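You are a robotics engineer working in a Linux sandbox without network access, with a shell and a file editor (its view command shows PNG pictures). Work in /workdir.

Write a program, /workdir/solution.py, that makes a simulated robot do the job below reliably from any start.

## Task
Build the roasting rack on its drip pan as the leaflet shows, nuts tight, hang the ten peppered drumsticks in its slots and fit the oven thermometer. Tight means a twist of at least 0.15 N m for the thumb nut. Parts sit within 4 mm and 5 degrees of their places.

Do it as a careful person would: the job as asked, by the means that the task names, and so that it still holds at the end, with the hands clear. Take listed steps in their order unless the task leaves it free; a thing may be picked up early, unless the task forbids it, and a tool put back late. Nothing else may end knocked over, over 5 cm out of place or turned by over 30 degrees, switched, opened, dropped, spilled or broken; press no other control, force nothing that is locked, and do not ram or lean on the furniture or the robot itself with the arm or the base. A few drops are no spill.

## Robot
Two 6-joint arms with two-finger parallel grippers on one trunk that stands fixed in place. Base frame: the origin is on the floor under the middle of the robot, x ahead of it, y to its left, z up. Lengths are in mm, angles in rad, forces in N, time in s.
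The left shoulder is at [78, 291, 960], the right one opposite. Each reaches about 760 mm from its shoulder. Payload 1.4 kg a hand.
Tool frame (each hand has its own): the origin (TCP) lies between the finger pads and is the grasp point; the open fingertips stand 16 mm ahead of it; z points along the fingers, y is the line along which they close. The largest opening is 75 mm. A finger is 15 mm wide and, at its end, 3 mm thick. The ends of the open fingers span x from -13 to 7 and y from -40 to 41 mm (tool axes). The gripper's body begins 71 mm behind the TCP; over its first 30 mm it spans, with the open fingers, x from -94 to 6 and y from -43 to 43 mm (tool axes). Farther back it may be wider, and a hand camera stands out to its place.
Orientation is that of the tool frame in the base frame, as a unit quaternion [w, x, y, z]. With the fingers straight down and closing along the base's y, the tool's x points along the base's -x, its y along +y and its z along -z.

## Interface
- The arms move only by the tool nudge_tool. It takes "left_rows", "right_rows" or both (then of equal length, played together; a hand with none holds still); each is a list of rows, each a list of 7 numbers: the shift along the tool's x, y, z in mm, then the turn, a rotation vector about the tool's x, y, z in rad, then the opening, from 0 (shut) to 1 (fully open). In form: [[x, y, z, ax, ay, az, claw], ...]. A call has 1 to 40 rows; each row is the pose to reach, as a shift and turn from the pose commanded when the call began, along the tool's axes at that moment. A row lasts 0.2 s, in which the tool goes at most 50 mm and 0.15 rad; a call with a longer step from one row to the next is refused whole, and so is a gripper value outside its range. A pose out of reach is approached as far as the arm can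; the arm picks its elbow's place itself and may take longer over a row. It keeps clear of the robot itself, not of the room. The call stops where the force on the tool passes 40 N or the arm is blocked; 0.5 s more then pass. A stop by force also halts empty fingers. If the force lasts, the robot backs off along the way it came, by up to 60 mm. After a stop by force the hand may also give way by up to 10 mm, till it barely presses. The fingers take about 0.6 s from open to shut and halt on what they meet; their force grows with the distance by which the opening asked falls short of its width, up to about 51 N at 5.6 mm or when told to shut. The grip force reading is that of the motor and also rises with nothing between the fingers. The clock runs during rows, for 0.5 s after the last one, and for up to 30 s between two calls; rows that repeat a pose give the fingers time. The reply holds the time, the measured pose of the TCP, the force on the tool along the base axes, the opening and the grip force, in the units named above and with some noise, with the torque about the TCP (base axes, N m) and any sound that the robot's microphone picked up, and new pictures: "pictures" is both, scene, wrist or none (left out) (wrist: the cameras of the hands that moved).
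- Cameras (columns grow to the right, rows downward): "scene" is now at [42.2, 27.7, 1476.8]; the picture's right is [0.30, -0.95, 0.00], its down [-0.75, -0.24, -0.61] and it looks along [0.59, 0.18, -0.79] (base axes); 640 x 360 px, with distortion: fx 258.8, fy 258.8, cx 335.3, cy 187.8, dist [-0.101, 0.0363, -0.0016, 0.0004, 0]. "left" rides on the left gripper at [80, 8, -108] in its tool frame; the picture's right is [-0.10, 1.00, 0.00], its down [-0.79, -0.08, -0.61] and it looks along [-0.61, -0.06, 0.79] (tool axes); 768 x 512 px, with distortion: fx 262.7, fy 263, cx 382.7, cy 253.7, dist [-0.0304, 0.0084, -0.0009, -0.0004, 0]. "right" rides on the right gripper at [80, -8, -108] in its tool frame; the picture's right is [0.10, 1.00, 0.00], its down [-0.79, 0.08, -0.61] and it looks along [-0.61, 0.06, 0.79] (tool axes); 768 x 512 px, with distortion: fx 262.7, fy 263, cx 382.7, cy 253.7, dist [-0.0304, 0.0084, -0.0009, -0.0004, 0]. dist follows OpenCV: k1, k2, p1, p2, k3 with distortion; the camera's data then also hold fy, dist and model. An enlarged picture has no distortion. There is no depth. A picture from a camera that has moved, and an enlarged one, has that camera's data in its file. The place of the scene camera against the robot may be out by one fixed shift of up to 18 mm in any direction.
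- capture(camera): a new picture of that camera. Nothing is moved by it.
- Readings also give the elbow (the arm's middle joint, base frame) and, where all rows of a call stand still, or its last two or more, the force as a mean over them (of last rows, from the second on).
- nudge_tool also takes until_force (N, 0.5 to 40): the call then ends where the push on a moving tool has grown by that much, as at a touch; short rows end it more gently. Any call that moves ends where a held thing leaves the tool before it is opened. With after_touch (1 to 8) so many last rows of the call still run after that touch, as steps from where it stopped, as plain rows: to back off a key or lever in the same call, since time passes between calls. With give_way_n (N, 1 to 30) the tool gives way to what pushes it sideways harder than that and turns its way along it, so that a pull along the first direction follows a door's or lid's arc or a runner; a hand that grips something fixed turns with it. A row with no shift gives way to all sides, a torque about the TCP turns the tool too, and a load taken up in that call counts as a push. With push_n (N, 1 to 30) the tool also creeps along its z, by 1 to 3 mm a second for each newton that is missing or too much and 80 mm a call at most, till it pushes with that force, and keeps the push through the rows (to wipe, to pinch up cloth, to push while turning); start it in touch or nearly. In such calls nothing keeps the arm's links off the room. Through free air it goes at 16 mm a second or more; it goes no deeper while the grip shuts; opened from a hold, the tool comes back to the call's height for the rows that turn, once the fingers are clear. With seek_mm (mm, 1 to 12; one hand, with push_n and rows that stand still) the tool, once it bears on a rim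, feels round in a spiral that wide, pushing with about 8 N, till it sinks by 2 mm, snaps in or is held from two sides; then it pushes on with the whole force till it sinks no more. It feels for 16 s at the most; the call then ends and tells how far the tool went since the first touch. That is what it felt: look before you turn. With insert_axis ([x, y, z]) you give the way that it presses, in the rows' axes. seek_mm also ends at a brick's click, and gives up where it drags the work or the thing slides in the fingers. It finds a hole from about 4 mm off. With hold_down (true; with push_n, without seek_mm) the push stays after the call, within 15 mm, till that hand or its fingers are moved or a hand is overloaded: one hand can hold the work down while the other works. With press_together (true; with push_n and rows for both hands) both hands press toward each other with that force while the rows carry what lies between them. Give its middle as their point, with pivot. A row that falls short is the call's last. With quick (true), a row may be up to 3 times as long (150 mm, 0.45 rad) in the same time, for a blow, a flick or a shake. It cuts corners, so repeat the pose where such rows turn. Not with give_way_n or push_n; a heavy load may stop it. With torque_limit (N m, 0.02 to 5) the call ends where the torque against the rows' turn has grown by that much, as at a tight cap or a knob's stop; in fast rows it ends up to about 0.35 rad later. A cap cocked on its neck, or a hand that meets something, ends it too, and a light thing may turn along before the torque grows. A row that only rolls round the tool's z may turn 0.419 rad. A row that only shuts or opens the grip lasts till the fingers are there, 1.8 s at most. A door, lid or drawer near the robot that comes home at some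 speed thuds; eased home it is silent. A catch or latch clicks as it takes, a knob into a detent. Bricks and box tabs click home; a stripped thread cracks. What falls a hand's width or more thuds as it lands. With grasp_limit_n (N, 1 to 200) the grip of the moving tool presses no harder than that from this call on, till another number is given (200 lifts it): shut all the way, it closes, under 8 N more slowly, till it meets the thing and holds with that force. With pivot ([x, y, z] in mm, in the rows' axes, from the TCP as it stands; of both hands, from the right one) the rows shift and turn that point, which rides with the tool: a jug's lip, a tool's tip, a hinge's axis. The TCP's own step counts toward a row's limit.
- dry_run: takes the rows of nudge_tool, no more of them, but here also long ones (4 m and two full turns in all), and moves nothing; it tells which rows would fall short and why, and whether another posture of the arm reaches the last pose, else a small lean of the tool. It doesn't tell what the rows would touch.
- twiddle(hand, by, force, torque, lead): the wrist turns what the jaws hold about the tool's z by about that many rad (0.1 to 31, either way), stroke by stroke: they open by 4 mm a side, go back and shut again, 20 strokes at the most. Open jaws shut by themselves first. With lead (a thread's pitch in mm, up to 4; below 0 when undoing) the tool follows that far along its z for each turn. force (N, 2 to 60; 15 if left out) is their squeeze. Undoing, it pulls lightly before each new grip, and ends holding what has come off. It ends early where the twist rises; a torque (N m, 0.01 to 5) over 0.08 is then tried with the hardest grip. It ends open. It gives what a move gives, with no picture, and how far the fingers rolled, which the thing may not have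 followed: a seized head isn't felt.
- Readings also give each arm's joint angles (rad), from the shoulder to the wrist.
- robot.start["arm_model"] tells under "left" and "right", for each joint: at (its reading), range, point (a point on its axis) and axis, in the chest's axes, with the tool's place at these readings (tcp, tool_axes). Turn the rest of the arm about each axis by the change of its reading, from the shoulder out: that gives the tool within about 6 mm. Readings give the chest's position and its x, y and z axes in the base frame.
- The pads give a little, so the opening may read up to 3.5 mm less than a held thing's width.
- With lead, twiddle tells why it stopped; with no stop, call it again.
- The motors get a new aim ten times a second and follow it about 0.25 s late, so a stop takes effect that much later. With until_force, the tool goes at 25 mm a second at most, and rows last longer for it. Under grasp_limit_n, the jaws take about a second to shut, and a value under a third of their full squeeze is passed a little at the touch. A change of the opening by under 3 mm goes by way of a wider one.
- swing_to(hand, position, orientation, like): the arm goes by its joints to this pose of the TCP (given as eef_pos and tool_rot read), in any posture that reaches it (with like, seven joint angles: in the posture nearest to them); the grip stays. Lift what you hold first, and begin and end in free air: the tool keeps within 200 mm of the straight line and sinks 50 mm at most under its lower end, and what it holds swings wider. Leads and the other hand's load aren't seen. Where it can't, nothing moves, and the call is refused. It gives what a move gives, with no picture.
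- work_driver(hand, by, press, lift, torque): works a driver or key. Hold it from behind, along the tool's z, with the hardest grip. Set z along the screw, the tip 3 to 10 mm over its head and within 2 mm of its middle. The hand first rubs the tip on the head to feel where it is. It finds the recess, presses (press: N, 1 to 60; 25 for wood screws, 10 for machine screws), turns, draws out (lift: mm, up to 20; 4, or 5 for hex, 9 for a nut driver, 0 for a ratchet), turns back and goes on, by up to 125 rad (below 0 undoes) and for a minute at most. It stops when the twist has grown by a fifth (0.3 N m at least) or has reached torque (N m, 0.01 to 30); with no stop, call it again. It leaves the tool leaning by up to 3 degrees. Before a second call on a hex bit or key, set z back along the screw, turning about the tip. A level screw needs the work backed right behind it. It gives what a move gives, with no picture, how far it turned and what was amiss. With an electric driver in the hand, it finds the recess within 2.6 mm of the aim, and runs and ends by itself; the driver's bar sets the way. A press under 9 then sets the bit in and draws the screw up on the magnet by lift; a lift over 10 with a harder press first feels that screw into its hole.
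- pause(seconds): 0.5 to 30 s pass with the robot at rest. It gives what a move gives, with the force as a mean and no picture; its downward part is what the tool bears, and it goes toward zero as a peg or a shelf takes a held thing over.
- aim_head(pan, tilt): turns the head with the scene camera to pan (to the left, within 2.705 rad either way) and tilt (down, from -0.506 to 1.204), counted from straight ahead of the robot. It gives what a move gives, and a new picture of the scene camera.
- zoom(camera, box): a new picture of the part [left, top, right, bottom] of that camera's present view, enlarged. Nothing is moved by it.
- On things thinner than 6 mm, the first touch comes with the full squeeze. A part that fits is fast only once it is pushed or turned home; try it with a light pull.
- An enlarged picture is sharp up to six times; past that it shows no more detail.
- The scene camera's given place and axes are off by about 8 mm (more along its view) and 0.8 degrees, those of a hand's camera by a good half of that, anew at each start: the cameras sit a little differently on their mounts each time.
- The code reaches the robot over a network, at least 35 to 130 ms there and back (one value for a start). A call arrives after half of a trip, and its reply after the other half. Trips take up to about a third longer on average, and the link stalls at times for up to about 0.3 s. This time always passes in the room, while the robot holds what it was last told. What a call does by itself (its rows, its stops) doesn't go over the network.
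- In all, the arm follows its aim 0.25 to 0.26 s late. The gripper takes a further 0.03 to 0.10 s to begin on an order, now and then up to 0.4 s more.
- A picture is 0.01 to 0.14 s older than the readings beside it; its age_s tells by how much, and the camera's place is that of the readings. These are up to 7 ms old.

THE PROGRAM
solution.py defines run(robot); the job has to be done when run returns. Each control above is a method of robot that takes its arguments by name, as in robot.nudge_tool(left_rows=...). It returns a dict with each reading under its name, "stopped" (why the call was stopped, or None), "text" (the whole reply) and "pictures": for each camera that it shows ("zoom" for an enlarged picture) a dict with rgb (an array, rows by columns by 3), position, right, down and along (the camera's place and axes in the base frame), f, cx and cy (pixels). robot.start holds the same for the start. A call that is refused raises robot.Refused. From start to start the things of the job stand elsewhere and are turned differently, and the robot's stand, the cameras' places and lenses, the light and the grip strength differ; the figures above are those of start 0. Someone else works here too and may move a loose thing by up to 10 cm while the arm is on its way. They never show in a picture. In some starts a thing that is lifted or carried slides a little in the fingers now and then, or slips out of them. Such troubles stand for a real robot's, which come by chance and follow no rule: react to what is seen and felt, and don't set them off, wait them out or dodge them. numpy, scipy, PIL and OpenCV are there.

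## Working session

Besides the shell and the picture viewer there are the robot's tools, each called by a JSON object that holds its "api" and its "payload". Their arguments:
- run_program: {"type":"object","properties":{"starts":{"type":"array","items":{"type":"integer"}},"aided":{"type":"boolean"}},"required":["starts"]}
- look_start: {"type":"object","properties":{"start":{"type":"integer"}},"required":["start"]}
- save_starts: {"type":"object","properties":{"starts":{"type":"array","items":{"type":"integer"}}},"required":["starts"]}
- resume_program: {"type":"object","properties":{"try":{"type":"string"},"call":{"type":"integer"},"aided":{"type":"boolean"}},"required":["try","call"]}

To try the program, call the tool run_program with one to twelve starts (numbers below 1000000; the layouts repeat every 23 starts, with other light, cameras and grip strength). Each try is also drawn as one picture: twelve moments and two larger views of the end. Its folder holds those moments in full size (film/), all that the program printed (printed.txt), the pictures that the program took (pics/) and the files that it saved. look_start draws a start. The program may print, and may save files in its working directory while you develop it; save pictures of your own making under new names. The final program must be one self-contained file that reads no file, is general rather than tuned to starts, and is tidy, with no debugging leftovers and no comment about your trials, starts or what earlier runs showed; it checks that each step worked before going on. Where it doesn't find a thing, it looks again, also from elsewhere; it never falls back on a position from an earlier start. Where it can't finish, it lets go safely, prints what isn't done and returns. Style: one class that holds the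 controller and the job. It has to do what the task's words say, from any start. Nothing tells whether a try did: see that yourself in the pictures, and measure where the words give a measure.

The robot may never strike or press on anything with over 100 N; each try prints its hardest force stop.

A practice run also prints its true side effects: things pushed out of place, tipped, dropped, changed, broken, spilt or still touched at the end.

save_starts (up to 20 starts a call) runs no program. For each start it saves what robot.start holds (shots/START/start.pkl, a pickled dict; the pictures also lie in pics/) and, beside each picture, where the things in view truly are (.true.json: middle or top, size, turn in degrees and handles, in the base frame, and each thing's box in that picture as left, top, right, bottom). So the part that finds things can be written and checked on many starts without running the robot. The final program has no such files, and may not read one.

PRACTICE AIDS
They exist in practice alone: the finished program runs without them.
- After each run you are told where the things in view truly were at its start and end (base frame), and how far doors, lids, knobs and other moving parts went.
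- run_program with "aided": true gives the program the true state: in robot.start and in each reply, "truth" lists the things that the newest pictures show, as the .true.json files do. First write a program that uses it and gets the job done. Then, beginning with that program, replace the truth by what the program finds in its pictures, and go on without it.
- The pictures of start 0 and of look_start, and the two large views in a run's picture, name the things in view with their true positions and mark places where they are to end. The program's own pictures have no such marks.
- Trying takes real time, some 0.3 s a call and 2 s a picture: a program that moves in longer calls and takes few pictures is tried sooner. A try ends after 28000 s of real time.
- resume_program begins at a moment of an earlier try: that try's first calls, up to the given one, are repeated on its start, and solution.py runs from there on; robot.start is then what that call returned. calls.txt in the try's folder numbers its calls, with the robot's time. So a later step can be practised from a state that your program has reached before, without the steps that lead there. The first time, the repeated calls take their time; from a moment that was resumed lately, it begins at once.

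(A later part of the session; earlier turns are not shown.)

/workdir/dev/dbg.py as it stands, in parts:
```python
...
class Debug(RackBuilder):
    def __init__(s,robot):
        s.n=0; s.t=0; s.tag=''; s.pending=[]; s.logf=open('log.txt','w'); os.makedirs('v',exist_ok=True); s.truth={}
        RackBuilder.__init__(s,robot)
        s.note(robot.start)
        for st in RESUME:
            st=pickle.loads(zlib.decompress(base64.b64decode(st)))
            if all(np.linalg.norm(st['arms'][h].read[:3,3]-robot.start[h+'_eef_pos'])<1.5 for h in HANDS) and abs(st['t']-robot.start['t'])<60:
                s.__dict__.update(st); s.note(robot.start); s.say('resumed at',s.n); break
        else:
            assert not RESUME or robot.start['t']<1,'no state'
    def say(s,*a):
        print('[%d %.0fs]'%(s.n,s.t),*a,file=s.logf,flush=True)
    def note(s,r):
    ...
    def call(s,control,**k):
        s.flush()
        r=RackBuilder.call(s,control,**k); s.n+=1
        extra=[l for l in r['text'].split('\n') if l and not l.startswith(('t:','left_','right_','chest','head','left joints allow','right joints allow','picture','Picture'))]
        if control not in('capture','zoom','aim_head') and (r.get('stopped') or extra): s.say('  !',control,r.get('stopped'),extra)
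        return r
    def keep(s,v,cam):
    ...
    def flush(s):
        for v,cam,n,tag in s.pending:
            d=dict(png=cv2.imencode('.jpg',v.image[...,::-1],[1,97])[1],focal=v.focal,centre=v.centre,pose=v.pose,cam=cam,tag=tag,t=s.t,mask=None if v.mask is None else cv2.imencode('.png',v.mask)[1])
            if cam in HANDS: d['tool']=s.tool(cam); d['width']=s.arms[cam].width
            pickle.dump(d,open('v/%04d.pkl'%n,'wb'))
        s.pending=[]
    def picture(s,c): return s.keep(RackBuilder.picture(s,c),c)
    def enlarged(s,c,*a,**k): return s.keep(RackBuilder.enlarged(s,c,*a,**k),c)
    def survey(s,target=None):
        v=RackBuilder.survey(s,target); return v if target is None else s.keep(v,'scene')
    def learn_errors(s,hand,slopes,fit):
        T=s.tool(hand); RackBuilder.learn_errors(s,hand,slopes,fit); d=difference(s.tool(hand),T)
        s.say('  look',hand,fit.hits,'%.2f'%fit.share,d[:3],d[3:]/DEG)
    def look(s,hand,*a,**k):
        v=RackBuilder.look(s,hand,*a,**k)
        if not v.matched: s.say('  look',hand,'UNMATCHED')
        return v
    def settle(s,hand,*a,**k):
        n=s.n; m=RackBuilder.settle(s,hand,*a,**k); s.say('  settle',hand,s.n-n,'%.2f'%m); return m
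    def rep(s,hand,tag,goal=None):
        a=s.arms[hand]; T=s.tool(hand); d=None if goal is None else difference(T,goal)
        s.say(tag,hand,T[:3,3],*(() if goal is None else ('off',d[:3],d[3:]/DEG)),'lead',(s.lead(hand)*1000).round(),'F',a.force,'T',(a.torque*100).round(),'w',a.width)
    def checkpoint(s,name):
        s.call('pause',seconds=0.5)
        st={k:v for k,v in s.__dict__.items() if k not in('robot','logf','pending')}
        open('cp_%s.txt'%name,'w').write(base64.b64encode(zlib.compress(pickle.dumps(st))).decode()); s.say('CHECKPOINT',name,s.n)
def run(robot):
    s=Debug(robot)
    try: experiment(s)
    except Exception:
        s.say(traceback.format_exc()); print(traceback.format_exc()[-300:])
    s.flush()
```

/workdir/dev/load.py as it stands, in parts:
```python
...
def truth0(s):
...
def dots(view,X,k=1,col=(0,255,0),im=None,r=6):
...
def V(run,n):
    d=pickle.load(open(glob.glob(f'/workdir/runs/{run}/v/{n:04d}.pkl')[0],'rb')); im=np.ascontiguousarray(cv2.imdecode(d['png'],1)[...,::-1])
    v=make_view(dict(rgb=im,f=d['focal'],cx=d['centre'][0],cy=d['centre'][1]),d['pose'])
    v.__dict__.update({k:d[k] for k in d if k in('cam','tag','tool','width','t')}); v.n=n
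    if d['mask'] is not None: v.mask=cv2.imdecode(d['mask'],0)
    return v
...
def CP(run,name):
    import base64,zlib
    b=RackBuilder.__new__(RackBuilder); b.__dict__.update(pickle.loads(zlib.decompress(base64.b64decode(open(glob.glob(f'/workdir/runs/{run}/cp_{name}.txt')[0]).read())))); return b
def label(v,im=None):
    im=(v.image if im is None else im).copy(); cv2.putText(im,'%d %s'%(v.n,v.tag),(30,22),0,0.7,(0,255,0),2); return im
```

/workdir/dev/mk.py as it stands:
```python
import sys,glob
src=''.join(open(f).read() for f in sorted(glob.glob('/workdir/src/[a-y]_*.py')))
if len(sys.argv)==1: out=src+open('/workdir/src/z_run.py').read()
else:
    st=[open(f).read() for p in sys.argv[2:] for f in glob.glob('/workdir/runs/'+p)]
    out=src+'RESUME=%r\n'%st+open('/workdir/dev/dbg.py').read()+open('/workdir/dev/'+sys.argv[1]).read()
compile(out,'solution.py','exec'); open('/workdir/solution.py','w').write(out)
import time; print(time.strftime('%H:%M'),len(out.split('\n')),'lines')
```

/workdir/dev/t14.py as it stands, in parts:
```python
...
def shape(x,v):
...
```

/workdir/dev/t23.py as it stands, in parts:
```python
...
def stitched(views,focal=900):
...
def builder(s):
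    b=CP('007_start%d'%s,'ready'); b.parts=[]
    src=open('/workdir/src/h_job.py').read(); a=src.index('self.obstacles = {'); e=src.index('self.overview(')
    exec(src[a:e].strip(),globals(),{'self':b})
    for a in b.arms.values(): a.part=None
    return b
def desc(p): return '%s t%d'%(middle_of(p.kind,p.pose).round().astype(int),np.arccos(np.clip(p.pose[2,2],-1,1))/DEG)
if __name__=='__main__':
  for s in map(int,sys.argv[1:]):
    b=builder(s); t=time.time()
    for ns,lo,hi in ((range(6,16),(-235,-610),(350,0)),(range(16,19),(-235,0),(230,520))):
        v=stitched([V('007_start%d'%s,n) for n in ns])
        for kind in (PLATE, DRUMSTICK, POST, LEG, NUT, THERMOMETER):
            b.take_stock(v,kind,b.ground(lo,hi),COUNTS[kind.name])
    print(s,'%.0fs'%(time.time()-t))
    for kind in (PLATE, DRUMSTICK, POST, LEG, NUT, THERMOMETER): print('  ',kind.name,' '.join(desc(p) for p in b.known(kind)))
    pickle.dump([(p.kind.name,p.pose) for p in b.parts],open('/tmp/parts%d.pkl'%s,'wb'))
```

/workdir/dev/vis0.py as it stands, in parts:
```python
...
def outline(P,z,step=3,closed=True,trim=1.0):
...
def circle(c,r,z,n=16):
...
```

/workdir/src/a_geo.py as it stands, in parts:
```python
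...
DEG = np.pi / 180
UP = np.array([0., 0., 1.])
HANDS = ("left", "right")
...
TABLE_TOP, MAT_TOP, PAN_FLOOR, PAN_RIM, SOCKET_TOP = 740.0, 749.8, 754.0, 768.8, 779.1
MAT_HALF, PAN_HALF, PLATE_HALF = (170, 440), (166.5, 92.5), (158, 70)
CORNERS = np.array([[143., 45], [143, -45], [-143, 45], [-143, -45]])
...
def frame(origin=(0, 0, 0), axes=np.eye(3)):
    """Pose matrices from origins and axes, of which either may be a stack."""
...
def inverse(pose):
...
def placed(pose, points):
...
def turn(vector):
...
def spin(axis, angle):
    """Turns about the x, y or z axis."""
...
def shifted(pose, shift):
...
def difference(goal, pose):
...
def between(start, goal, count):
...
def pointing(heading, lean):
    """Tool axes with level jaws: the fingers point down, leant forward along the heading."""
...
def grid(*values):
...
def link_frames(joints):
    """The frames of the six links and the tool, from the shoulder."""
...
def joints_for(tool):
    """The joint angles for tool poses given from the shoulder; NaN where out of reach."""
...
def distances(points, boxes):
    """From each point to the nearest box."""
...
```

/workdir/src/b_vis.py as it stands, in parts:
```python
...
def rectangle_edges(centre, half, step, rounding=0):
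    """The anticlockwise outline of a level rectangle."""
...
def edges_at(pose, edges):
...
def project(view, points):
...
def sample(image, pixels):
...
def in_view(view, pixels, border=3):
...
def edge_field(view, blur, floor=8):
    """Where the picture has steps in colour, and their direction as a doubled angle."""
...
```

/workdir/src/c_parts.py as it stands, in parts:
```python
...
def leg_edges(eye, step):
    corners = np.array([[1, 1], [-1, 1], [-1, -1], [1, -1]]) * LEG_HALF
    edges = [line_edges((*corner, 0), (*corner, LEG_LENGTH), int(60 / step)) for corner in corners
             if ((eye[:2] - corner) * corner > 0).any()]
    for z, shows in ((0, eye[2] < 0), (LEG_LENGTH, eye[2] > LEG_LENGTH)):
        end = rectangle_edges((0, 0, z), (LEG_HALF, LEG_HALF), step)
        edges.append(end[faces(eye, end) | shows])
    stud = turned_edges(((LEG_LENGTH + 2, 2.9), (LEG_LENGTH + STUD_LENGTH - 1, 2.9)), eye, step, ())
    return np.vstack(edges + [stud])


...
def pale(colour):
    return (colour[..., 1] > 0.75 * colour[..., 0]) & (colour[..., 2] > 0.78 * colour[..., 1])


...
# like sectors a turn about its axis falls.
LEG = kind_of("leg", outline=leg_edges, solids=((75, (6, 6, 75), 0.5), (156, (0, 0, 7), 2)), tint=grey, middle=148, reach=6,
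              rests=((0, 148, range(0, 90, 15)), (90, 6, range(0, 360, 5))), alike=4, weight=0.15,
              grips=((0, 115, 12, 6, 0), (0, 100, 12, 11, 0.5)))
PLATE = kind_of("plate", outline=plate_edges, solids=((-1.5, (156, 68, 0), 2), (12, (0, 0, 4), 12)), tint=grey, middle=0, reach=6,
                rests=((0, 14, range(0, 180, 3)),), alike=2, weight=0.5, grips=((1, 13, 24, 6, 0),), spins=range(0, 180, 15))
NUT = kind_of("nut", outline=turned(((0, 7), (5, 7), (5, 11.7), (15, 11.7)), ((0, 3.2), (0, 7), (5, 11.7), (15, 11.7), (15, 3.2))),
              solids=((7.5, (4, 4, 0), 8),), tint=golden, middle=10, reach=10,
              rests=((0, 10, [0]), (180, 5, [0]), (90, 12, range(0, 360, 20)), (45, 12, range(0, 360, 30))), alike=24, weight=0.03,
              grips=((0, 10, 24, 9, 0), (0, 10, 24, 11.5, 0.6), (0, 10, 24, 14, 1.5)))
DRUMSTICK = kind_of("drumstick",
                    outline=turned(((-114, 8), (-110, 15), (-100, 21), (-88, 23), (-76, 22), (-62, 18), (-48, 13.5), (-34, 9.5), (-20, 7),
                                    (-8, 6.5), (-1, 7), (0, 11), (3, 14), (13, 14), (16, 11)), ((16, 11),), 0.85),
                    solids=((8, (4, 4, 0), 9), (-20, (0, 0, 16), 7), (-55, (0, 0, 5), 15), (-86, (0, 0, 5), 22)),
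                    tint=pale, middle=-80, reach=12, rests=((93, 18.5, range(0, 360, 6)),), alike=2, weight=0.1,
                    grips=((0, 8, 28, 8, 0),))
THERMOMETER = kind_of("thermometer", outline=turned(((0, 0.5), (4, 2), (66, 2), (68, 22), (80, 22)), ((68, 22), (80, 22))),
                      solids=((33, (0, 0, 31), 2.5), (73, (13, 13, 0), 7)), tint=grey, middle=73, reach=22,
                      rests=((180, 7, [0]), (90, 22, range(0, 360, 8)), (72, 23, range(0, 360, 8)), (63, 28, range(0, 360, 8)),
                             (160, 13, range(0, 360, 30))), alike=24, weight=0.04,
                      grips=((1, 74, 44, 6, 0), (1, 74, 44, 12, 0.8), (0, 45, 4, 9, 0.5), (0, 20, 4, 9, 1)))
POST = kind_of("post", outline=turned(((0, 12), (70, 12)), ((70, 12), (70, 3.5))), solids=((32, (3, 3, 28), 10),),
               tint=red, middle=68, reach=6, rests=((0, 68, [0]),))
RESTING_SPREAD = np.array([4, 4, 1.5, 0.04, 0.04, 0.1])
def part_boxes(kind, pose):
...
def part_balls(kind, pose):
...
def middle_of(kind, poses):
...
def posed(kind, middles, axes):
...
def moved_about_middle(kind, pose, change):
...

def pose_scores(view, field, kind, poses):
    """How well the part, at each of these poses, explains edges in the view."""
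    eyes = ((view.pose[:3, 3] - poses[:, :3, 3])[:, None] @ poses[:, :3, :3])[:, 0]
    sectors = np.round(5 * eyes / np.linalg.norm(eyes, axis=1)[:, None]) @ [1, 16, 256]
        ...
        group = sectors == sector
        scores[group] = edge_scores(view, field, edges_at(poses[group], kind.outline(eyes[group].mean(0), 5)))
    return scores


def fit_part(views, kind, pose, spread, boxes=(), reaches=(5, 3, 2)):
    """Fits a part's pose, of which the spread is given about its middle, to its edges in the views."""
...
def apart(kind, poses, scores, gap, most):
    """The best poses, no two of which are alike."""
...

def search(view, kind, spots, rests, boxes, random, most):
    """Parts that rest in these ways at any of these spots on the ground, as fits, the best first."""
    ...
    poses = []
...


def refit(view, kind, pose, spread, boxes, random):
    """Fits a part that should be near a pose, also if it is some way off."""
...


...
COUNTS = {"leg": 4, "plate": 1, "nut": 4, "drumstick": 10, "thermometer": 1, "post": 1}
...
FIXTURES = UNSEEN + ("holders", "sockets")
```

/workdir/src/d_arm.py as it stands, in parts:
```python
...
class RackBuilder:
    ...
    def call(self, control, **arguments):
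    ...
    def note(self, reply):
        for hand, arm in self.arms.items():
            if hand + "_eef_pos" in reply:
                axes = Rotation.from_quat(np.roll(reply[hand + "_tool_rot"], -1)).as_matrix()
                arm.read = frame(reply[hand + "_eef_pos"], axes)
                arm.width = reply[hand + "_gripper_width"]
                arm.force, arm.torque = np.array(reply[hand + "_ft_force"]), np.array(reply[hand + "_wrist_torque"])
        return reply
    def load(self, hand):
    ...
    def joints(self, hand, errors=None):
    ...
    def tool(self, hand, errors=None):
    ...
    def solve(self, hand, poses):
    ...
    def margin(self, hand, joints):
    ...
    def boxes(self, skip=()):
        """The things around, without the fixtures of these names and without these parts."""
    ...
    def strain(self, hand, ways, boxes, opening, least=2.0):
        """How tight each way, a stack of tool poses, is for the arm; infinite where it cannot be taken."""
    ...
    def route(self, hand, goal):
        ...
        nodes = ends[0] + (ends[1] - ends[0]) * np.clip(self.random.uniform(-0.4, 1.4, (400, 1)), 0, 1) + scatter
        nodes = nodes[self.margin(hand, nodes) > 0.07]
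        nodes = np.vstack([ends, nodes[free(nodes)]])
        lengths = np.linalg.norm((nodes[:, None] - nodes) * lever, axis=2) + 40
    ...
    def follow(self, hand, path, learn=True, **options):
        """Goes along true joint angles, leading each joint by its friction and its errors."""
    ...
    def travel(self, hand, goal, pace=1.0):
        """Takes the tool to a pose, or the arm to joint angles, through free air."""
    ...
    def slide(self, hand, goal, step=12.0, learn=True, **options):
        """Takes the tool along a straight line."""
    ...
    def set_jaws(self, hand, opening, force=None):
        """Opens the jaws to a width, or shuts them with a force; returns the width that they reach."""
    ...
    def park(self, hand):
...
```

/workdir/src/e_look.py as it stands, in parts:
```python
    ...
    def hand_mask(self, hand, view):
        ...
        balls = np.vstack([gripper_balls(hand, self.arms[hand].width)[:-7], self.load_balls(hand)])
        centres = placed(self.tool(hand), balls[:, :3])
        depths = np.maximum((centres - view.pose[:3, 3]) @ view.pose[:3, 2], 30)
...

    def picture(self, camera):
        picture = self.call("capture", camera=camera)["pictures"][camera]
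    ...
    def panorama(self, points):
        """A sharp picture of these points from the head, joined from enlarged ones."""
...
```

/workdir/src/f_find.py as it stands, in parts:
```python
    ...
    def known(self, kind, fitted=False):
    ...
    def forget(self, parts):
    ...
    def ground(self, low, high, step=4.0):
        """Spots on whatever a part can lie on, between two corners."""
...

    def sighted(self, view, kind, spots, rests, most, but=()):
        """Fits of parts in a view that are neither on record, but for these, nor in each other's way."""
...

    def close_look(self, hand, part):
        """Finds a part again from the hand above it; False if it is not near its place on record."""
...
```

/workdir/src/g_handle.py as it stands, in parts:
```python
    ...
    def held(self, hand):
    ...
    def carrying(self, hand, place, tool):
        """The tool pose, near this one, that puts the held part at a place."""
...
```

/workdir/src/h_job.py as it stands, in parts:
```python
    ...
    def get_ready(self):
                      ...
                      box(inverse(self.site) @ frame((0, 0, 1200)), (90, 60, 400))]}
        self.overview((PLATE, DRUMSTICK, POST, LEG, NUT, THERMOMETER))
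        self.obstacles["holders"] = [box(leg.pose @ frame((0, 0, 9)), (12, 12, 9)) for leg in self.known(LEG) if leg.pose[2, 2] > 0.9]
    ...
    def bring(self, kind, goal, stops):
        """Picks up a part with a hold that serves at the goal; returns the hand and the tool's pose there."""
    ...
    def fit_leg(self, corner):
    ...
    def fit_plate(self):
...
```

```bash
cd /workdir/src; python - <<'E'
def sub(f,a,b):
    s=open(f).read(); assert a in s,(f,a); open(f,'w').write(s.replace(a,b))
s=open('c_parts.py').read()
a=s.index('def search('); b=s.index('def refit(')
s=s[:a]+'''def search(view, kind, spots, rests, random, most):
    """Parts that rest in these ways at any of these spots on the ground, as fits, the best first."""
    scale = view.focal / np.median(np.linalg.norm(spots - view.pose[:3, 3], axis=1))
    field, shown = edge_field(view, max(1, 0.9 * scale)), view.mask == 0
    tinted = cv2.GaussianBlur((kind.tint(view.soft + 4) & shown).astype(np.float32), (0, 0), kind.reach * scale / 2)
    busy = cv2.GaussianBlur(np.linalg.norm(field, axis=2) * shown, (0, 0), kind.busy * scale)
    likely = ((tinted > kind.tinted) & (busy > 0.03 + 0.5 / kind.busy)).astype(np.uint8)
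    poses = []
    for tilt, height, headings in rests:
        pixels = project(view, spots + height * UP)
        middles = spots[(sample(likely, pixels) > 0) & in_view(view, pixels)] + height * UP
        poses += [posed(kind, middles, spin(2, heading * DEG) @ spin(1, tilt * DEG)) for heading in headings]
    poses = np.concatenate(poses)
    if not len(poses):
        return []
    poses = apart(kind, poses, pose_scores(view, edge_field(view, 2 * scale), kind, poses, 9), 14, 6 * most + 24)
    for size in (1, 0.5):
        tried = moved_about_middle(kind, poses[:, None], size * random.normal(size=(len(poses), 40, 6)) * [2, 2, 0, 0, 0, 0.05])
        scores = pose_scores(view, field, kind, tried.reshape(-1, 4, 4)).reshape(-1, 40)
        poses = tried[np.arange(len(poses)), scores.argmax(1)]
    fits = [fit_part([view], kind, pose, RESTING_SPREAD, (), (3, 2, 2)) for pose in apart(kind, poses, scores.max(1), 10, 2 * most + 6)]
    for fit in fits:
        fit.score = pose_scores(view, field, kind, fit.pose[None], 2.5)[0]
    return sorted(fits, key=lambda fit: -fit.score)


'''+s[b:]
s=s.replace("def pose_scores(view, field, kind, poses):","def pose_scores(view, field, kind, poses, step=5):").replace("kind.outline(eyes[group].mean(0), 5)","kind.outline(eyes[group].mean(0), step)")
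s=s.replace("int(60 / step))","int(30 / step) + 2)")
s=s.replace("tint=grey, middle=148, reach=6,","tint=grey, middle=148, reach=6, tinted=0.2, busy=5,").replace("tint=grey, middle=0, reach=6,","tint=grey, middle=0, reach=60, tinted=0.75, busy=8,")
s=s.replace("tint=golden, middle=10, reach=10,","tint=golden, middle=10, reach=10, tinted=0.06, busy=8,").replace("tint=pale, middle=-80, reach=12,","tint=pale, middle=-80, reach=12, tinted=0.5, busy=16,")
s=s.replace("tint=grey, middle=73, reach=22,","tint=grey, middle=73, reach=22, tinted=0.05, busy=14,").replace("tint=red, middle=68, reach=6,","tint=red, middle=68, reach=8, tinted=0.3, busy=8,")
s=s.replace('''    return (colour[..., 1] > 0.75 * colour[..., 0]) & (colour[..., 2] > 0.78 * colour[..., 1])''','''    bright = colour[..., 1] > 0.7 * np.percentile(colour[..., 1], 99)
    return bright & (colour[..., 1] > 0.75 * colour[..., 0]) & (colour[..., 2] > 0.76 * colour[..., 1])''')
open('c_parts.py','w').write(s)
s=open('b_vis.py').read()
s+='''

def cover(mask, view, centres, radii):
    """Marks what these balls hide."""
    depths = (centres - view.pose[:3, 3]) @ view.pose[:3, 2]
    for pixel, radius in zip(project(view, centres[depths > 0]), (view.focal * radii / np.maximum(depths, 30))[depths > 0]):
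        cv2.circle(mask, tuple(int(v) for v in np.clip(pixel, -5000, 5000)), int(radius), 255, -1)
    return mask
'''
open('b_vis.py','w').write(s)
s=open('e_look.py').read()
a=s.index("        centres = placed(self.tool(hand), balls[:, :3])"); b=s.index("    def picture(")
s=s[:a]+'''        return cover(np.zeros(view.image.shape[:2], np.uint8), view, placed(self.tool(hand), balls[:, :3]), balls[:, 3] + 4)

'''+s[b:]
open('e_look.py','w').write(s)
s=open('f_find.py').read()
a=s.index("    def sighted("); b=s.index("    def close_look(")
s=s[:a]+'''    def unexplained(self, view, but):
        """The view with the edges of the kit and the parts on record, but for these, masked out."""
        mask = np.zeros(view.image.shape[:2], np.uint8) if view.mask is None else view.mask.copy()
        walls = np.vstack([rectangle_edges((0, 0, z), np.subtract(PAN_HALF, inward), 4, 10)
                           for z, inward in ((PAN_RIM, 1), (PAN_RIM - 8, 3), (PAN_FLOOR, 7), (MAT_TOP, 2))])
        balls = [np.c_[walls[:, :3], np.full(len(walls), 4.5)], np.c_[CORNERS, np.full((4, 2), (770, 18))]]
        balls += [part_balls(part.kind, part.pose) + [0, 0, 0, 3 + 12 * (part.kind is PLATE)] for part in self.parts
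                  if part.pose is not None and not any(part is other for other in but)]
        balls = np.vstack(balls)
        return Record(**{**vars(view), "mask": cover(mask, view, balls[:, :3], balls[:, 3])})

    def sighted(self, view, kind, spots, rests, most, but=()):
        """Fits of parts in a view that are neither on record, but for these, nor in each other's way."""
        others, found = self.boxes(skip=FIXTURES + tuple(but)), []
        for fit in search(self.unexplained(view, but) if kind is not LEG else self.unexplained(view, self.known(POST)),
                          kind, spots, rests, self.random, most):
            balls = part_balls(kind, fit.pose)
            if fit.score > 0.33 and fit.share > 0.55 and (distances(balls[:, :3], others) > 0.4 * balls[:, 3]).all():
                found.append(fit)
                others = others + part_boxes(kind, fit.pose)
        return found[:most]

    def take_stock(self, view, kind, spots):
        """Replaces the record of the loose parts of a kind by what a view shows."""
        self.forget(self.known(kind))
        for rests in (kind.rests[:1], kind.rests) if kind is LEG else (kind.rests,):
            missing = COUNTS[kind.name] - sum(part.kind is kind for part in self.parts)
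            for fit in self.sighted(view, kind, spots, rests, missing) if missing > 0 else ():
                self.parts.append(Record(kind=kind, pose=fit.pose, fitted=False, score=fit.score, share=fit.share))

    def overview(self, kinds):
        """Looks over the table with the head, for the parts of these kinds."""
        for hand in HANDS:
            self.park(hand)
        low, high = (-235, -610), (350, 520)
        view = self.panorama(np.array(grid(*zip(low, high), (TABLE_TOP, TABLE_TOP + 40))).T)
        for kind in kinds:
            self.take_stock(view, kind, self.ground(low, high))

'''+s[b:]
open('f_find.py','w').write(s)
sub('h_job.py',"(PLATE, DRUMSTICK, POST, LEG, NUT, THERMOMETER)","(PLATE, DRUMSTICK, LEG, POST, NUT, THERMOMETER)")
s=open('../dev/t23.py').read()
s=s[:s.index("if __name__")]+'''if __name__=='__main__':
  for s in map(int,sys.argv[1:]):
    b=builder(s); print(s)
    for ns,lo,hi,kinds in ((range(16,19),(-235,0),(230,520),(PLATE,)),(range(6,16),(-235,-610),(350,0),(DRUMSTICK, LEG, POST, NUT, THERMOMETER))):
        v=stitched([V('007_start%d'%s,n) for n in ns])
        for kind in kinds:
            t=time.time(); b.take_stock(v,kind,b.ground(lo,hi))
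            print('  ',kind.name,'%.0fs'%(time.time()-t),' '.join(desc(p)+' %.2f/%.2f'%(p.score,p.share) for p in b.known(kind)))
    pickle.dump([(p.kind.name,p.pose) for p in b.parts],open('/tmp/parts%d.pkl'%s,'wb'))
'''
open('../dev/t23.py','w').write(s)
E
cd ../dev; (python t23.py 1 5 7 > /tmp/o1 2>&1 &); python t23.py 10 16 18; sleep 2; cat /tmp/o1
```

```text
10
   plate 1s [  0 363 763] t0 0.76/0.90
   drumstick 2s [-140 -233  768] t92 0.72/0.86 [ -63 -232  768] t92 0.72/0.83 [  -3 -232  768] t92 0.72/0.92 [  74 -232  768] t92 0.68/0.84 [ 133 -232  768] t92 0.60/0.74
   leg 1s [ -34 -400  898] t3 0.50/0.81 [  31 -400  898] t4 0.49/0.80 [  31 -335  898] t3 0.43/0.80 [ -34 -335  898] t3 0.39/0.76
   post 0s [ 116 -366  818] t1 0.46/0.82
   nut 0s [ -42 -491  750] t1 0.56/0.81 [-176 -448  752] t44 0.38/0.69
   thermometer 8s [ 292 -449  747] t179 0.62/0.73
16
   plate 1s [  0 363 763] t0 0.77/0.93
   drumstick 2s [-141 -233  768] t93 0.73/0.84 [ -63 -233  768] t92 0.72/0.84 [  -4 -233  768] t92 0.71/0.85 [  73 -233  768] t92 0.68/0.83 [ 132 -233  768] t92 0.62/0.80
   leg 0s [ -35 -400  898] t2 0.51/0.85 [  30 -400  898] t3 0.50/0.83 [  30 -335  898] t3 0.47/0.85 [ -35 -335  898] t2 0.42/0.76
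   post 0s [ 116 -367  818] t1 0.49/0.98
   nut 0s [  79 -320  760] t1 0.66/0.68 [-129 -481  750] t1 0.54/0.83 [  64 -458  752] t44 0.48/0.78 [  -2 -399  760] t0 0.45/0.72
   thermometer 7s [ 301 -422  762] t88 0.54/0.75
18
   plate 1s [  1 364 764] t0 0.72/0.91
   drumstick 1s [ -63 -233  768] t93 0.76/0.88 [-141 -233  768] t92 0.76/0.83 [  -4 -233  768] t92 0.76/0.89 [  73 -233  768] t93 0.73/0.86 [ 133 -233  768] t92 0.71/0.81
   leg 0s [  30 -401  898] t2 0.52/0.81 [ -35 -401  898] t1 0.50/0.85 [  30 -336  898] t2 0.49/0.82 [ -34 -336  898] t1 0.41/0.76
   post 0s [ 115 -367  818] t1 0.48/0.92
   nut 0s [ 132 -307  760] t1 0.66/0.66 [ 134 -444  750] t0 0.61/0.83 [-121 -408  760] t1 0.51/0.77 [ 125 -439  762] t88 0.41/0.69
   thermometer 7s [ 191 -187  762] t88 0.48/0.62
```

```bash
cat /tmp/o1
```

```text
1
   plate 1s [  0 362 763] t0 0.75/0.91
   drumstick 2s [-140 -233  768] t93 0.73/0.84 [  -4 -233  768] t93 0.73/0.88 [ -63 -233  768] t92 0.72/0.77 [  73 -233  768] t92 0.68/0.84 [ 132 -233  768] t92 0.66/0.83
   leg 0s [ -34 -400  898] t2 0.52/0.86 [  31 -400  898] t3 0.49/0.85 [  31 -335  898] t3 0.45/0.86 [ -34 -335  898] t2 0.41/0.74
   post 0s [ 116 -367  818] t1 0.43/0.92
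   nut 1s [  82 -337  760] t0 0.69/0.69 [ 136 -315  760] t1 0.69/0.71 [ -19 -474  752] t43 0.55/0.80 [ -85 -493  750] t1 0.52/0.87
   thermometer 7s [ 201 -374  762] t89 0.41/0.91
5
   plate 1s [  0 364 764] t0 0.73/0.87
   drumstick 3s [-140 -234  768] t92 0.77/0.86 [  -4 -233  768] t92 0.77/0.89 [ -63 -234  768] t92 0.77/0.88 [  73 -233  768] t92 0.74/0.88 [ 132 -233  768] t93 0.63/0.80 [ 175 -171  759] t93 0.36/0.56
   leg 0s [ -34 -401  898] t2 0.49/0.73 [  30 -336  898] t3 0.48/0.75 [  30 -401  898] t0 0.46/0.75 [ -34 -336  898] t2 0.44/0.76
   post 0s [ 116 -367  818] t0 0.38/0.92
   nut 0s [-141 -326  759] t1 0.72/0.72 [  68 -303  760] t1 0.67/0.72 [ -57 -443  750] t0 0.64/0.82 [ 197 -372  752] t45 0.53/0.84
   thermometer 7s [-200 -575  747] t179 0.60/0.73
7
   plate 1s [  1 362 763] t0 0.68/0.84
   drumstick 3s [ -63 -234  768] t92 0.77/0.85 [-140 -234  768] t92 0.76/0.86 [  -4 -233  768] t92 0.75/0.92 [  74 -233  768] t92 0.72/0.84 [ 133 -233  768] t92 0.69/0.84
   leg 1s [  31 -401  898] t2 0.50/0.76 [ -34 -401  898] t1 0.48/0.74 [  31 -335  898] t2 0.44/0.81 [ -34 -336  898] t1 0.41/0.76
   post 0s [ 116 -367  818] t1 0.48/1.00
   nut 1s [ 175 -331  750] t0 0.57/0.61 [  90 -476  750] t0 0.57/0.89 [ -20 -486  750] t0 0.54/0.82
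   thermometer 10s [ -87 -356  771] t89 0.53/0.83
```

```bash
cd /workdir/dev; cat > mock.py <<'E'
from load import *
from t23 import desc
PANS={0:(440,130),1:(440,30),2:(440,130),3:(440,30),4:(440,80),5:(490,130),6:(390,30),7:(390,130),8:(490,30),9:(490,30),10:(490,-20),11:(490,-20),12:(490,-70),13:(490,30),14:(440,-20),15:(490,-70),16:(490,-20),17:(490,30),18:(390,80),19:(490,-20)}
class MockRobot:
    class Refused(Exception): pass
    def __init__(s):
        s.start=pickle.load(open('/workdir/shots/0/start.pkl','rb')); s.t=0; s.n=0; s.w={h:75. for h in HANDS}; s.between={h:0 for h in HANDS}
        s.pose={h:frame(s.start[h+'_eef_pos'],Rotation.from_quat(np.roll(s.start[h+'_tool_rot'],-1)).as_matrix()) for h in HANDS}
    def reply(s):
        r=dict(t=s.t,stopped=None,text=''); s.n+=1
        for h in HANDS:
            r.update({h+'_eef_pos':s.pose[h][:3,3],h+'_tool_rot':np.roll(Rotation.from_matrix(s.pose[h][:3,:3]).as_quat(),1),h+'_gripper_width':s.w[h],h+'_ft_force':[0,0,0],h+'_wrist_torque':[0,0,0]})
        return r
    def nudge_tool(s,**k):
        for h in HANDS:
            rows=k.get(h+'_rows')
            if rows:
                rows=np.array(rows); assert len(rows)<=40 and np.isfinite(rows).all()
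                s.pose[h]=s.pose[h]@frame(rows[-1,:3],turn(rows[-1,3:6])); s.w[h]=max(rows[-1,6]*75,s.between[h]); s.t+=0.2*len(rows)+0.6
        return s.reply()
    def pause(s,seconds): s.t+=seconds; return s.reply()
    def swing_to(s,**k): return s.reply()
friction_play=lambda t:0*t
import load; load.friction_play=friction_play
class Mock(RackBuilder):
    quiet=False
    def __init__(s,n,nuts=()):
        RackBuilder.__init__(s,MockRobot()); s.n=n; s.nuts=nuts; s.pics=0
        for a in s.arms.values(): a.errors[18:24]=0
    def say(s,*a):
        if not s.quiet: print('   [%ds]'%s.robot.t,*a)
    def find_site(s): s.site=frame((*PANS[s.n],0))
    def calibrate(s,h): pass
    def look(s,h,*a,**k): s.pics+=1
    def close_look(s,h,p,*a,**k): s.pics+=2; return True
    def check_hold(s,*a,**k): s.pics+=2; return Record(share=1)
    def settle(s,*a,**k): return 0
    def overview(s,kinds):
        if s.parts: return
        def add(k,p): s.parts.append(Record(kind=k,pose=p,fitted=False))
        add(PLATE,frame((0,365,764.5))); add(POST,frame((116,-367,750)))
        for x in(-35,30):
            for y in(-335,-400): add(LEG,frame((x,y,750)))
        for x in(-141,-65,-3,73,134):
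            for k in(-1,1): add(DRUMSTICK,posed(DRUMSTICK,np.array([x,k*232,768.5]),spin(2,-k*np.pi/2)@spin(1,93*DEG)))
        for x,y,t,yaw in s.nuts:
            g=750 if abs(x)<170 and abs(y)<440 else 740
            add(NUT,posed(NUT,np.array([x,y,g+{0:10,180:5,90:12}[t]]),spin(2,yaw*DEG)@spin(1,t*DEG)))
        t=[t for t in truth0(s.n) if 'therm' in t['name']][0]; A=spin(2,(t['yaw']+180)*DEG)@spin(1,t['tilt']*DEG)
        add(THERMOMETER,frame(np.array(t['centre'])-[*PANS[s.n],0]-40*A[:,2],A))
    def pick_up(s,part,move,*a,**k):
        s.robot.between[move.hand]=move.width-1
        s.say('pick',move.hand,part.kind.name,desc(part),'h',move.height,'q',(s.solve(move.hand,move.tool)/DEG).round(),'->',(move.place[:3,3]).round(),'t%d'%(np.arccos(move.place[2,2])/DEG),(s.solve(move.hand,move.end)/DEG).round(),'%.1f'%move.cost)
        return RackBuilder.pick_up(s,part,move,*a,**k)
NUTS={1:[(82,-337,0,0),(136,-315,0,0),(-19,-474,0,0),(-85,-493,0,0)],5:[(-141,-326,0,0),(68,-303,0,0),(-57,-443,0,0),(197,-372,180,0)],7:[(175,-331,0,0),(90,-476,0,0),(-20,-486,0,0),(-181,-415,90,180)],
      10:[(-42,-491,0,0),(-176,-448,0,0),(180,-400,0,0),(85,-395,0,0)],16:[(79,-320,0,0),(-129,-481,0,0),(64,-458,0,0),(-2,-399,0,0)],18:[(132,-307,0,0),(134,-444,0,0),(-121,-408,0,0),(0,-445,0,0)]}
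if __name__=='__main__':
  for n in map(int,sys.argv[1:]):
    t=time.time(); b=Mock(n,NUTS.get(n,())); print(n,PANS[n])
    try:
        b.get_ready()
        for c in CORNERS: b.fit_leg(c)
        b.fit_plate()
    except Trouble as e: print('   TROUBLE',e)
    print('   sim %ds calls %d cpu %ds'%(b.robot.t,b.robot.n,time.time()-t))
E
python mock.py 1 5 12
```

```text
1 (440, 30)
   [9s] pick left leg [ -35 -335  898] t0 h 115.0 q [-53.  67.  52.  -5.  34.  14.] -> [143.  45. 754.] t0 [-31.  38. 108. -33. -29. -12.] 2.0
   [34s] pick right leg [  30 -335  898] t0 h 115.0 q [ -1.   8. 136. -14.  -1.  -1.] -> [143. -45. 754.] t0 [34. 47. 73. 15. 26. 24.] 1.7
   [61s] pick right leg [  30 -400  898] t0 h 115.0 q [-10.  26.  97.  37.  -3. -10.] -> [-143.   45.  754.] t0 [ 56.  33.  86.  44. -11. -32.] 1.8
   [84s] pick right leg [ -35 -400  898] t0 h 115.0 q [-11.  22. 103.  45.  -2. -11.] -> [-143.  -45.  754.] t0 [ 52.  25.  97.  50.  -6. -38.] 1.8
   [108s] pick left plate [  0 365 764] t0 h 13.0 q [ 27.  28. 132. -13.  40.  45.] -> [  0.   0. 907.] t0 [-37.  13. 116.   2.  -5.  -4.] 2.0
   sim 137s calls 66 cpu 15s
5 (490, 130)
   [9s] pick left leg [ -35 -335  898] t0 h 115.0 q [-42.  56.  72. -10.  44.  21.] -> [143.  45. 754.] t0 [-16.  39. 106. -35. -15.  -6.] 1.9
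   [34s] pick right leg [ -35 -400  898] t0 h 115.0 q [  7.  11. 157. -58.   6.   2.] -> [143. -45. 754.] t0 [42. 67. 51. -2. 39. 17.] 2.1
   [63s] pick right leg [  30 -400  898] t0 h 115.0 q [  4.  22. 112.   7.   3.   3.] -> [-143.   45.  754.] t0 [ 54.  44.  73.  28. -22. -29.] 1.8
   [87s] pick right leg [  30 -335  898] t0 h 115.0 q [13. 30. 95. 26.  6. 11.] -> [-143.  -45.  754.] t0 [ 50.  35.  85.  37. -19. -36.] 1.8
   [109s] pick left plate [  0 365 764] t0 h 13.0 q [ 31.  36. 121. -22.  23.  21.] -> [  0.   0. 907.] t0 [-28.  14. 114.   6. -21. -19.] 2.0
   sim 138s calls 66 cpu 14s
12 (490, -70)
   [9s] pick right leg [ -35 -335  898] t0 h 115.0 q [-21.   9. 144. -32. -18. -11.] -> [143.  45. 754.] t0 [32. 52. 73. -0. 27. 17.] 1.9
   [30s] pick right leg [  30 -335  898] t0 h 115.0 q [-16.  20. 120.  -9. -13. -11.] -> [143. -45. 754.] t0 [22. 46. 76. 10. 16. 14.] 1.7
   [53s] pick right leg [  30 -400  898] t0 h 115.0 q [-21.  43.  70.  48.  -7. -20.] -> [-143.   45.  754.] t0 [46. 24. 99. 43. 14. 44.] 1.9
   [76s] pick right leg [ -35 -400  898] t0 h 115.0 q [-24.  30.  92.  40.  -8. -23.] -> [-143.  -45.  754.] t0 [ 34.  12. 116.  36.  11.  33.] 1.8
   [99s] pick left plate [  0 365 764] t0 h 13.0 q [  8.  31. 130. -24.  28.  27.] -> [  0.   0. 907.] t0 [-43.  34.  85.  12. -10.  -8.] 1.9
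   TROUBLE no free way for the left arm
   sim 114s calls 58 cpu 11s
```

```bash
cd /workdir/src; python - <<'E'
def sub(f,a,b):
    s=open(f).read(); assert a in s,(f,a); open(f,'w').write(s.replace(a,b))
sub('d_arm.py','''        nodes = nodes[self.margin(hand, nodes) > 0.07]
''','''        tools = link_frames(np.linspace(*ends, 5))[-1]
        lifts = np.array([(back, up) for back in (0, 50) for up in (25, 50, 90, 130, 170, 220)])
        lifted = shifted(tools[:, None], lifts[:, 1:] * UP - lifts[:, :1] * tools[:, None, :3, 2])
        nodes = np.vstack([joints_for(lifted.reshape(-1, 4, 4)), nodes])
        nodes = nodes[self.margin(hand, nodes) > 0.07]
''')
sub('c_parts.py',", (45, 12, range(0, 360, 30)))",")")
E
cd ../dev; python mock.py 12 10 7 | grep -v pick
python - <<'E'
s=open('/workdir/dev/dbg.py').read()
s=s.replace("""    def enlarged(s,c,*a,**k): return s.keep(RackBuilder.enlarged(s,c,*a,**k),c)
""","""    def enlarged(s,c,*a,**k): return s.keep(RackBuilder.enlarged(s,c,*a,**k),c)
    def panorama(s,*a,**k): return s.keep(RackBuilder.panorama(s,*a,**k),'scene')
    def desc(s,k,p): return '%s t%.0f y%.0f'%(middle_of(k,p).round(1),np.arccos(np.clip(p[2,2],-1,1))/DEG,np.arctan2(p[1,2],p[0,2])/DEG)
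    def overview(s,kinds):
        RackBuilder.overview(s,kinds)
        for k in kinds: s.say('stock',k.name,' '.join(s.desc(k,p.pose)+' %.2f'%p.score for p in s.known(k)))
    def pick_up(s,part,move,*a,**k):
        s.tag=part.kind.name
        s.say('PICK',move.hand,part.kind.name,s.desc(part.kind,part.pose),'h',move.height,'q',(s.solve(move.hand,move.tool)/DEG).round(),'->',move.place[:3,3].round(),'t%d'%(np.arccos(move.place[2,2])/DEG),(s.solve(move.hand,move.end)/DEG).round(),'%.1f'%move.cost)
        r=RackBuilder.pick_up(s,part,move,*a,**k); s.rep(move.hand,'  picked %s'%r); return r
    def close_look(s,hand,part):
        r=RackBuilder.close_look(s,hand,part); s.say('  close',r,s.desc(part.kind,part.pose)); return r
    def check_hold(s,hand,*a,**k):
        h=s.arms[hand].hold; f=RackBuilder.check_hold(s,hand,*a,**k); d=difference(f.pose,h)
        s.say('  hold',f.hits,'%.2f'%f.share,d[:3],d[3:]/DEG); return f
    def lower(s,hand,*a,**k):
        r=RackBuilder.lower(s,hand,*a,**k); s.say('  lower %.1f'%r,s.held(hand)[:3,3],'F',s.arms[hand].force); return r
    def stir(s,hand,*a,**k):
        RackBuilder.stir(s,hand,*a,**k); s.say('  stir',s.held(hand)[:3,3] if s.arms[hand].part else '','F',s.arms[hand].force)
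    def true(s,name):
        out=[]
        for t in s.truth:
            if name in t['name']: out.append((placed(inverse(s.site),[t['centre']])[0].round(1).tolist(),t['yaw'],t['tilt']))
        return out
""")
s=s.replace("if cam in HANDS: d['tool']=s.tool(cam); d['width']=s.arms[cam].width","if cam in HANDS: a=s.arms[cam]; d.update(tool=s.tool(cam),width=a.width,hold=None if a.part is None else (a.part.kind.name,a.hold))\n            d['parts']=[(p.kind.name,p.pose) for p in s.parts if p.pose is not None]")
s=s.replace("""        st={k:v for k,v in s.__dict__.items() if k not in('robot','logf','pending')}
        open('cp_%s.txt'%name,'w').write(base64.b64encode(zlib.compress(pickle.dumps(st))).decode())""","""        st={k:v for k,v in s.__dict__.items() if k not in('robot','logf','pending','truth')}
        for p in s.parts: p.kind=p.kind.name
        blob=pickle.dumps(st)
        for p in s.parts: p.kind=globals()[p.kind.upper()]
        open('cp_%s.txt'%name,'w').write(base64.b64encode(zlib.compress(blob)).decode())""")
s=s.replace("s.__dict__.update(st); s.note(robot.start); s.say('resumed at',s.n); break","s.__dict__.update(st); s.note(robot.start); s.say('resumed at',s.n)\n                for p in s.parts: p.kind=globals()[p.kind.upper()]\n                break")
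s=s.replace("print('[%d %.0fs]'%(s.n,s.t),*a","print('[%d %.0fs]'%(s.n,s.t),*a")
s=s.replace("    s.flush()\n","    s.flush(); s.say('END real %.0f cpu %.0f'%(time.time()-t0,time.process_time()))\n") if False else s
s=s.replace("def run(robot):\n    s=Debug(robot)","def run(robot):\n    t0=time.time(); s=Debug(robot)")
s=s.rstrip('\n')+"; s.say('END real %.0f cpu %.0f'%(time.time()-t0,time.process_time()))\n"
open('/workdir/dev/dbg.py','w').write(s)
s=open('/workdir/dev/load.py').read()
s=s.replace("('cam','tag','tool','width','t')","('cam','tag','tool','width','t','hold','parts')")
s=s.replace(".read())))); return b",".read()))))\n    for p in getattr(b,'parts',[]): p.kind=globals()[p.kind.upper()]\n    return b")
s+='''def outline_on(v,kind,pose,im,col=(0,255,0),k=1):
    return dots(v,edges_at(pose,kind.outline(placed(inverse(pose),[v.pose[:3,3]])[0],2.5)),k,col,im,r=6)
def drawn(v):
    im=v.image.copy()
    for name,p in v.parts: outline_on(v,globals()[name.upper()],p,im)
    if getattr(v,'hold',None): outline_on(v,globals()[v.hold[0].upper()],v.tool@v.hold[1],im,(0,255,255))
    return label(v,im)
'''
open('/workdir/dev/load.py','w').write(s)
E
cat > x3.py <<'E'
def closeups(s,h,part,views):
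    m=middle_of(part.kind,part.pose) if part.kind is not DRUMSTICK else part.pose[:3,3]-45*part.pose[:3,2]
    r={'nut':20,'thermometer':70,'drumstick':60}[part.kind.name]
    for heading,lean,d in views:
        T=frame(m+d*UP,pointing(heading*DEG,lean*DEG))@frame((0,0,-20))
        if s.strain(h,T[None,None],s.boxes(),75)[0]<np.inf:
            s.travel(h,T); v=s.look(h); s.enlarged(h,v,m+np.vstack([np.eye(3),-np.eye(3)])*r)
def nut_test(s,mode):
    h='right'; a=s.arms[h]; s.tag='nutcu'
    leg=min(s.known(LEG),key=lambda p:p.pose[0,3]-p.pose[1,3])
    nuts=[p for p in s.known(NUT) if p.pose[2,2]>0.9]; nut=min(nuts,key=lambda p:p.pose[0,3])
    closeups(s,h,nut,[(0,0,40),(50,30,35),(-50,20,35)])
    T=frame(leg.pose[:3,3]+205*UP,pointing(0,0)); s.travel(h,T); s.close_look(h,leg)
    goal=frame(placed(leg.pose,[(0,0,150)])[0])
    holds=NUT.holds; keep=holds.costs.copy(); holds.costs=np.where(holds.tools[:,2,2]<-0.999,keep,np.inf)
    h,tool=s.bring(NUT,goal,lambda p:()); holds.costs=keep
    tool=s.carrying(h,goal,tool); s.travel(h,shifted(tool,30*UP)); s.check_hold(h)
    tool=s.carrying(h,goal,tool); above=shifted(tool,20*UP); s.slide(h,above,step=5); s.settle(h,above,0.7,[a.hold[:3,3]],6,0.3)
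    def see(tag):
        s.tag=tag; v=s.picture(h); s.enlarged(h,v,goal[:3,3]+np.vstack([np.eye(3),-np.eye(3)])*22+12*UP); s.rep(h,tag); s.say('    nut',s.held(h)[:3,3]-goal[:3,3])
    see('above')
    s.lower(h,shifted(tool,16*UP),7); see('pressed')
    s.stir(h,shifted(tool,9*UP),2.5); see('stirred')
    s.checkpoint('on')
    if mode==0:
        for k in range(7):
            r=s.call('twiddle',hand=h,by=[3.2,6.3,12.6,12.6,25,25,12][k],lead=1.0,torque=0.2,force=15); a.in_step=False; see('tw%d'%k)
    else:
        for k in range(14):
            T=s.tool(h); q=s.joints(h); z=T[2,3]
            def at(roll,z): 
                P=frame((0,0,z))@frame(goal[:3,3]*[1,1,0])@frame(axes=pointing(0,0)@spin(2,roll)); return P
            if k:
                s.set_jaws(h,36); s.slide(h,at(-1.5,zn),step=40); s.set_jaws(h,0,15); see('regrip%d'%k) if k%3==1 else None
            r0=-1.5 if k else np.arctan2(*(pointing(0,0).T@T[:3,:3])[1::-1,0]); z=s.tool(h)[2,3]
            s.follow(h,s.solve(h,np.array([at(r,z-3) for r in np.arange(r0,1.6,0.14)])),learn=False); s.rep(h,'stroke%d'%k); zn=s.tool(h)[2,3]
        s.set_jaws(h,36); see('end')
def drum_test(s,forces):
    h='right'; a=s.arms[h]; s.tag='drumcu'
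    ds=sorted([p for p in s.known(DRUMSTICK) if p.pose[1,3]<0],key=lambda p:p.pose[0,3])
    closeups(s,h,ds[0],[(0,0,50),(20,40,50),(90,20,50)])
    s.tag='thcu'; closeups(s,h,s.known(THERMOMETER)[0],[(0,10,70),(50,35,70),(-50,35,70)])
    for part,force in zip(ds,forces):
        home=part.pose; K=placed(part.pose,[(0,0,8)])[0]; yaw=np.arctan2(home[1,2],home[0,2])
        tool=frame(K,pointing(yaw,20*DEG))@frame((0,0,-6))
        move=Record(hand=h,tool=tool,height=8,width=28,end=tool,place=home,final=True,cost=0)
        s.pick_up(part,move,force); s.say('FORCE',force,'w',a.grip_width)
        def see(tag):
            s.tag=tag; s.survey(); s.rep(h,tag); T=s.tool(h)[:3,3]; s.say('    ',min(s.true('drum'),key=lambda t:np.linalg.norm(np.subtract(t[0],T))))
        see('lift36')
        for dz,dy in ((40,-15),(35,-30),(40,-30)):
            s.slide(h,shifted(s.tool(h),(0,dy,dz)),step=10); see('lift')
        s.call('pause',seconds=2); see('rest'); v=s.picture(h); s.enlarged(h,v,s.tool(h)[:3,3]+np.vstack([np.eye(3),-np.eye(3)])*40-25*UP)
        s.set_jaws(h,0,200); see('hard')
        s.slide(h,shifted(s.tool(h),(0,75,-100)),step=10); s.slide(h,shifted(s.tool(h),(0,0,-10)),step=10); s.set_jaws(h,50); a.part=None; part.pose=home
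        s.slide(h,shifted(s.tool(h),(0,0,100)))
def experiment(s):
    mode={(440,30,609):'L',(490,-20,781):'L',(490,130,289):'L',(390,130,269):'L',(440,30,619):'N0',(440,80,530):'N1',(390,30,541):'N0',(490,30,657):'D0',(490,-70,326):'D1'}
    T=s.truth; p=[t['centre'] for t in T if 'plate' in t['name']][0]; th=[t['centre'] for t in T if 'therm' in t['name']][0]
    mode=mode[min(mode,key=lambda k:abs(k[0]-p[0])+abs(k[1]+365-p[1])+abs(k[2]-th[0]))]
    s.get_ready(); s.say('site',s.site[:3,3],mode); s.checkpoint('ready')
    if mode=='L':
        for c in CORNERS: s.fit_leg(c); s.survey(); s.say(s.true('leg'))
        s.checkpoint('legs'); s.fit_plate(); s.survey(); s.say(s.true('plate')); s.checkpoint('plate')
    elif mode[0]=='N': nut_test(s,int(mode[1]))
    else: drum_test(s,[(2,6),(4,10)][int(mode[1])])
E
python mk.py x3.py; cat dbg.py | tail -8
```

```text
12 (490, -70)
   sim 125s calls 65 cpu 8s
10 (490, -20)
   sim 123s calls 65 cpu 7s
7 (390, 130)
   sim 134s calls 66 cpu 4s
20:35 1577 lines
        for p in s.parts: p.kind=globals()[p.kind.upper()]
        open('cp_%s.txt'%name,'w').write(base64.b64encode(zlib.compress(blob)).decode()); s.say('CHECKPOINT',name,s.n)
def run(robot):
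    t0=time.time(); s=Debug(robot)
    try: experiment(s)
    except Exception:
        s.say(traceback.format_exc()); print(traceback.format_exc()[-300:])
    s.flush(); s.say('END real %.0f cpu %.0f'%(time.time()-t0,time.process_time()))
```

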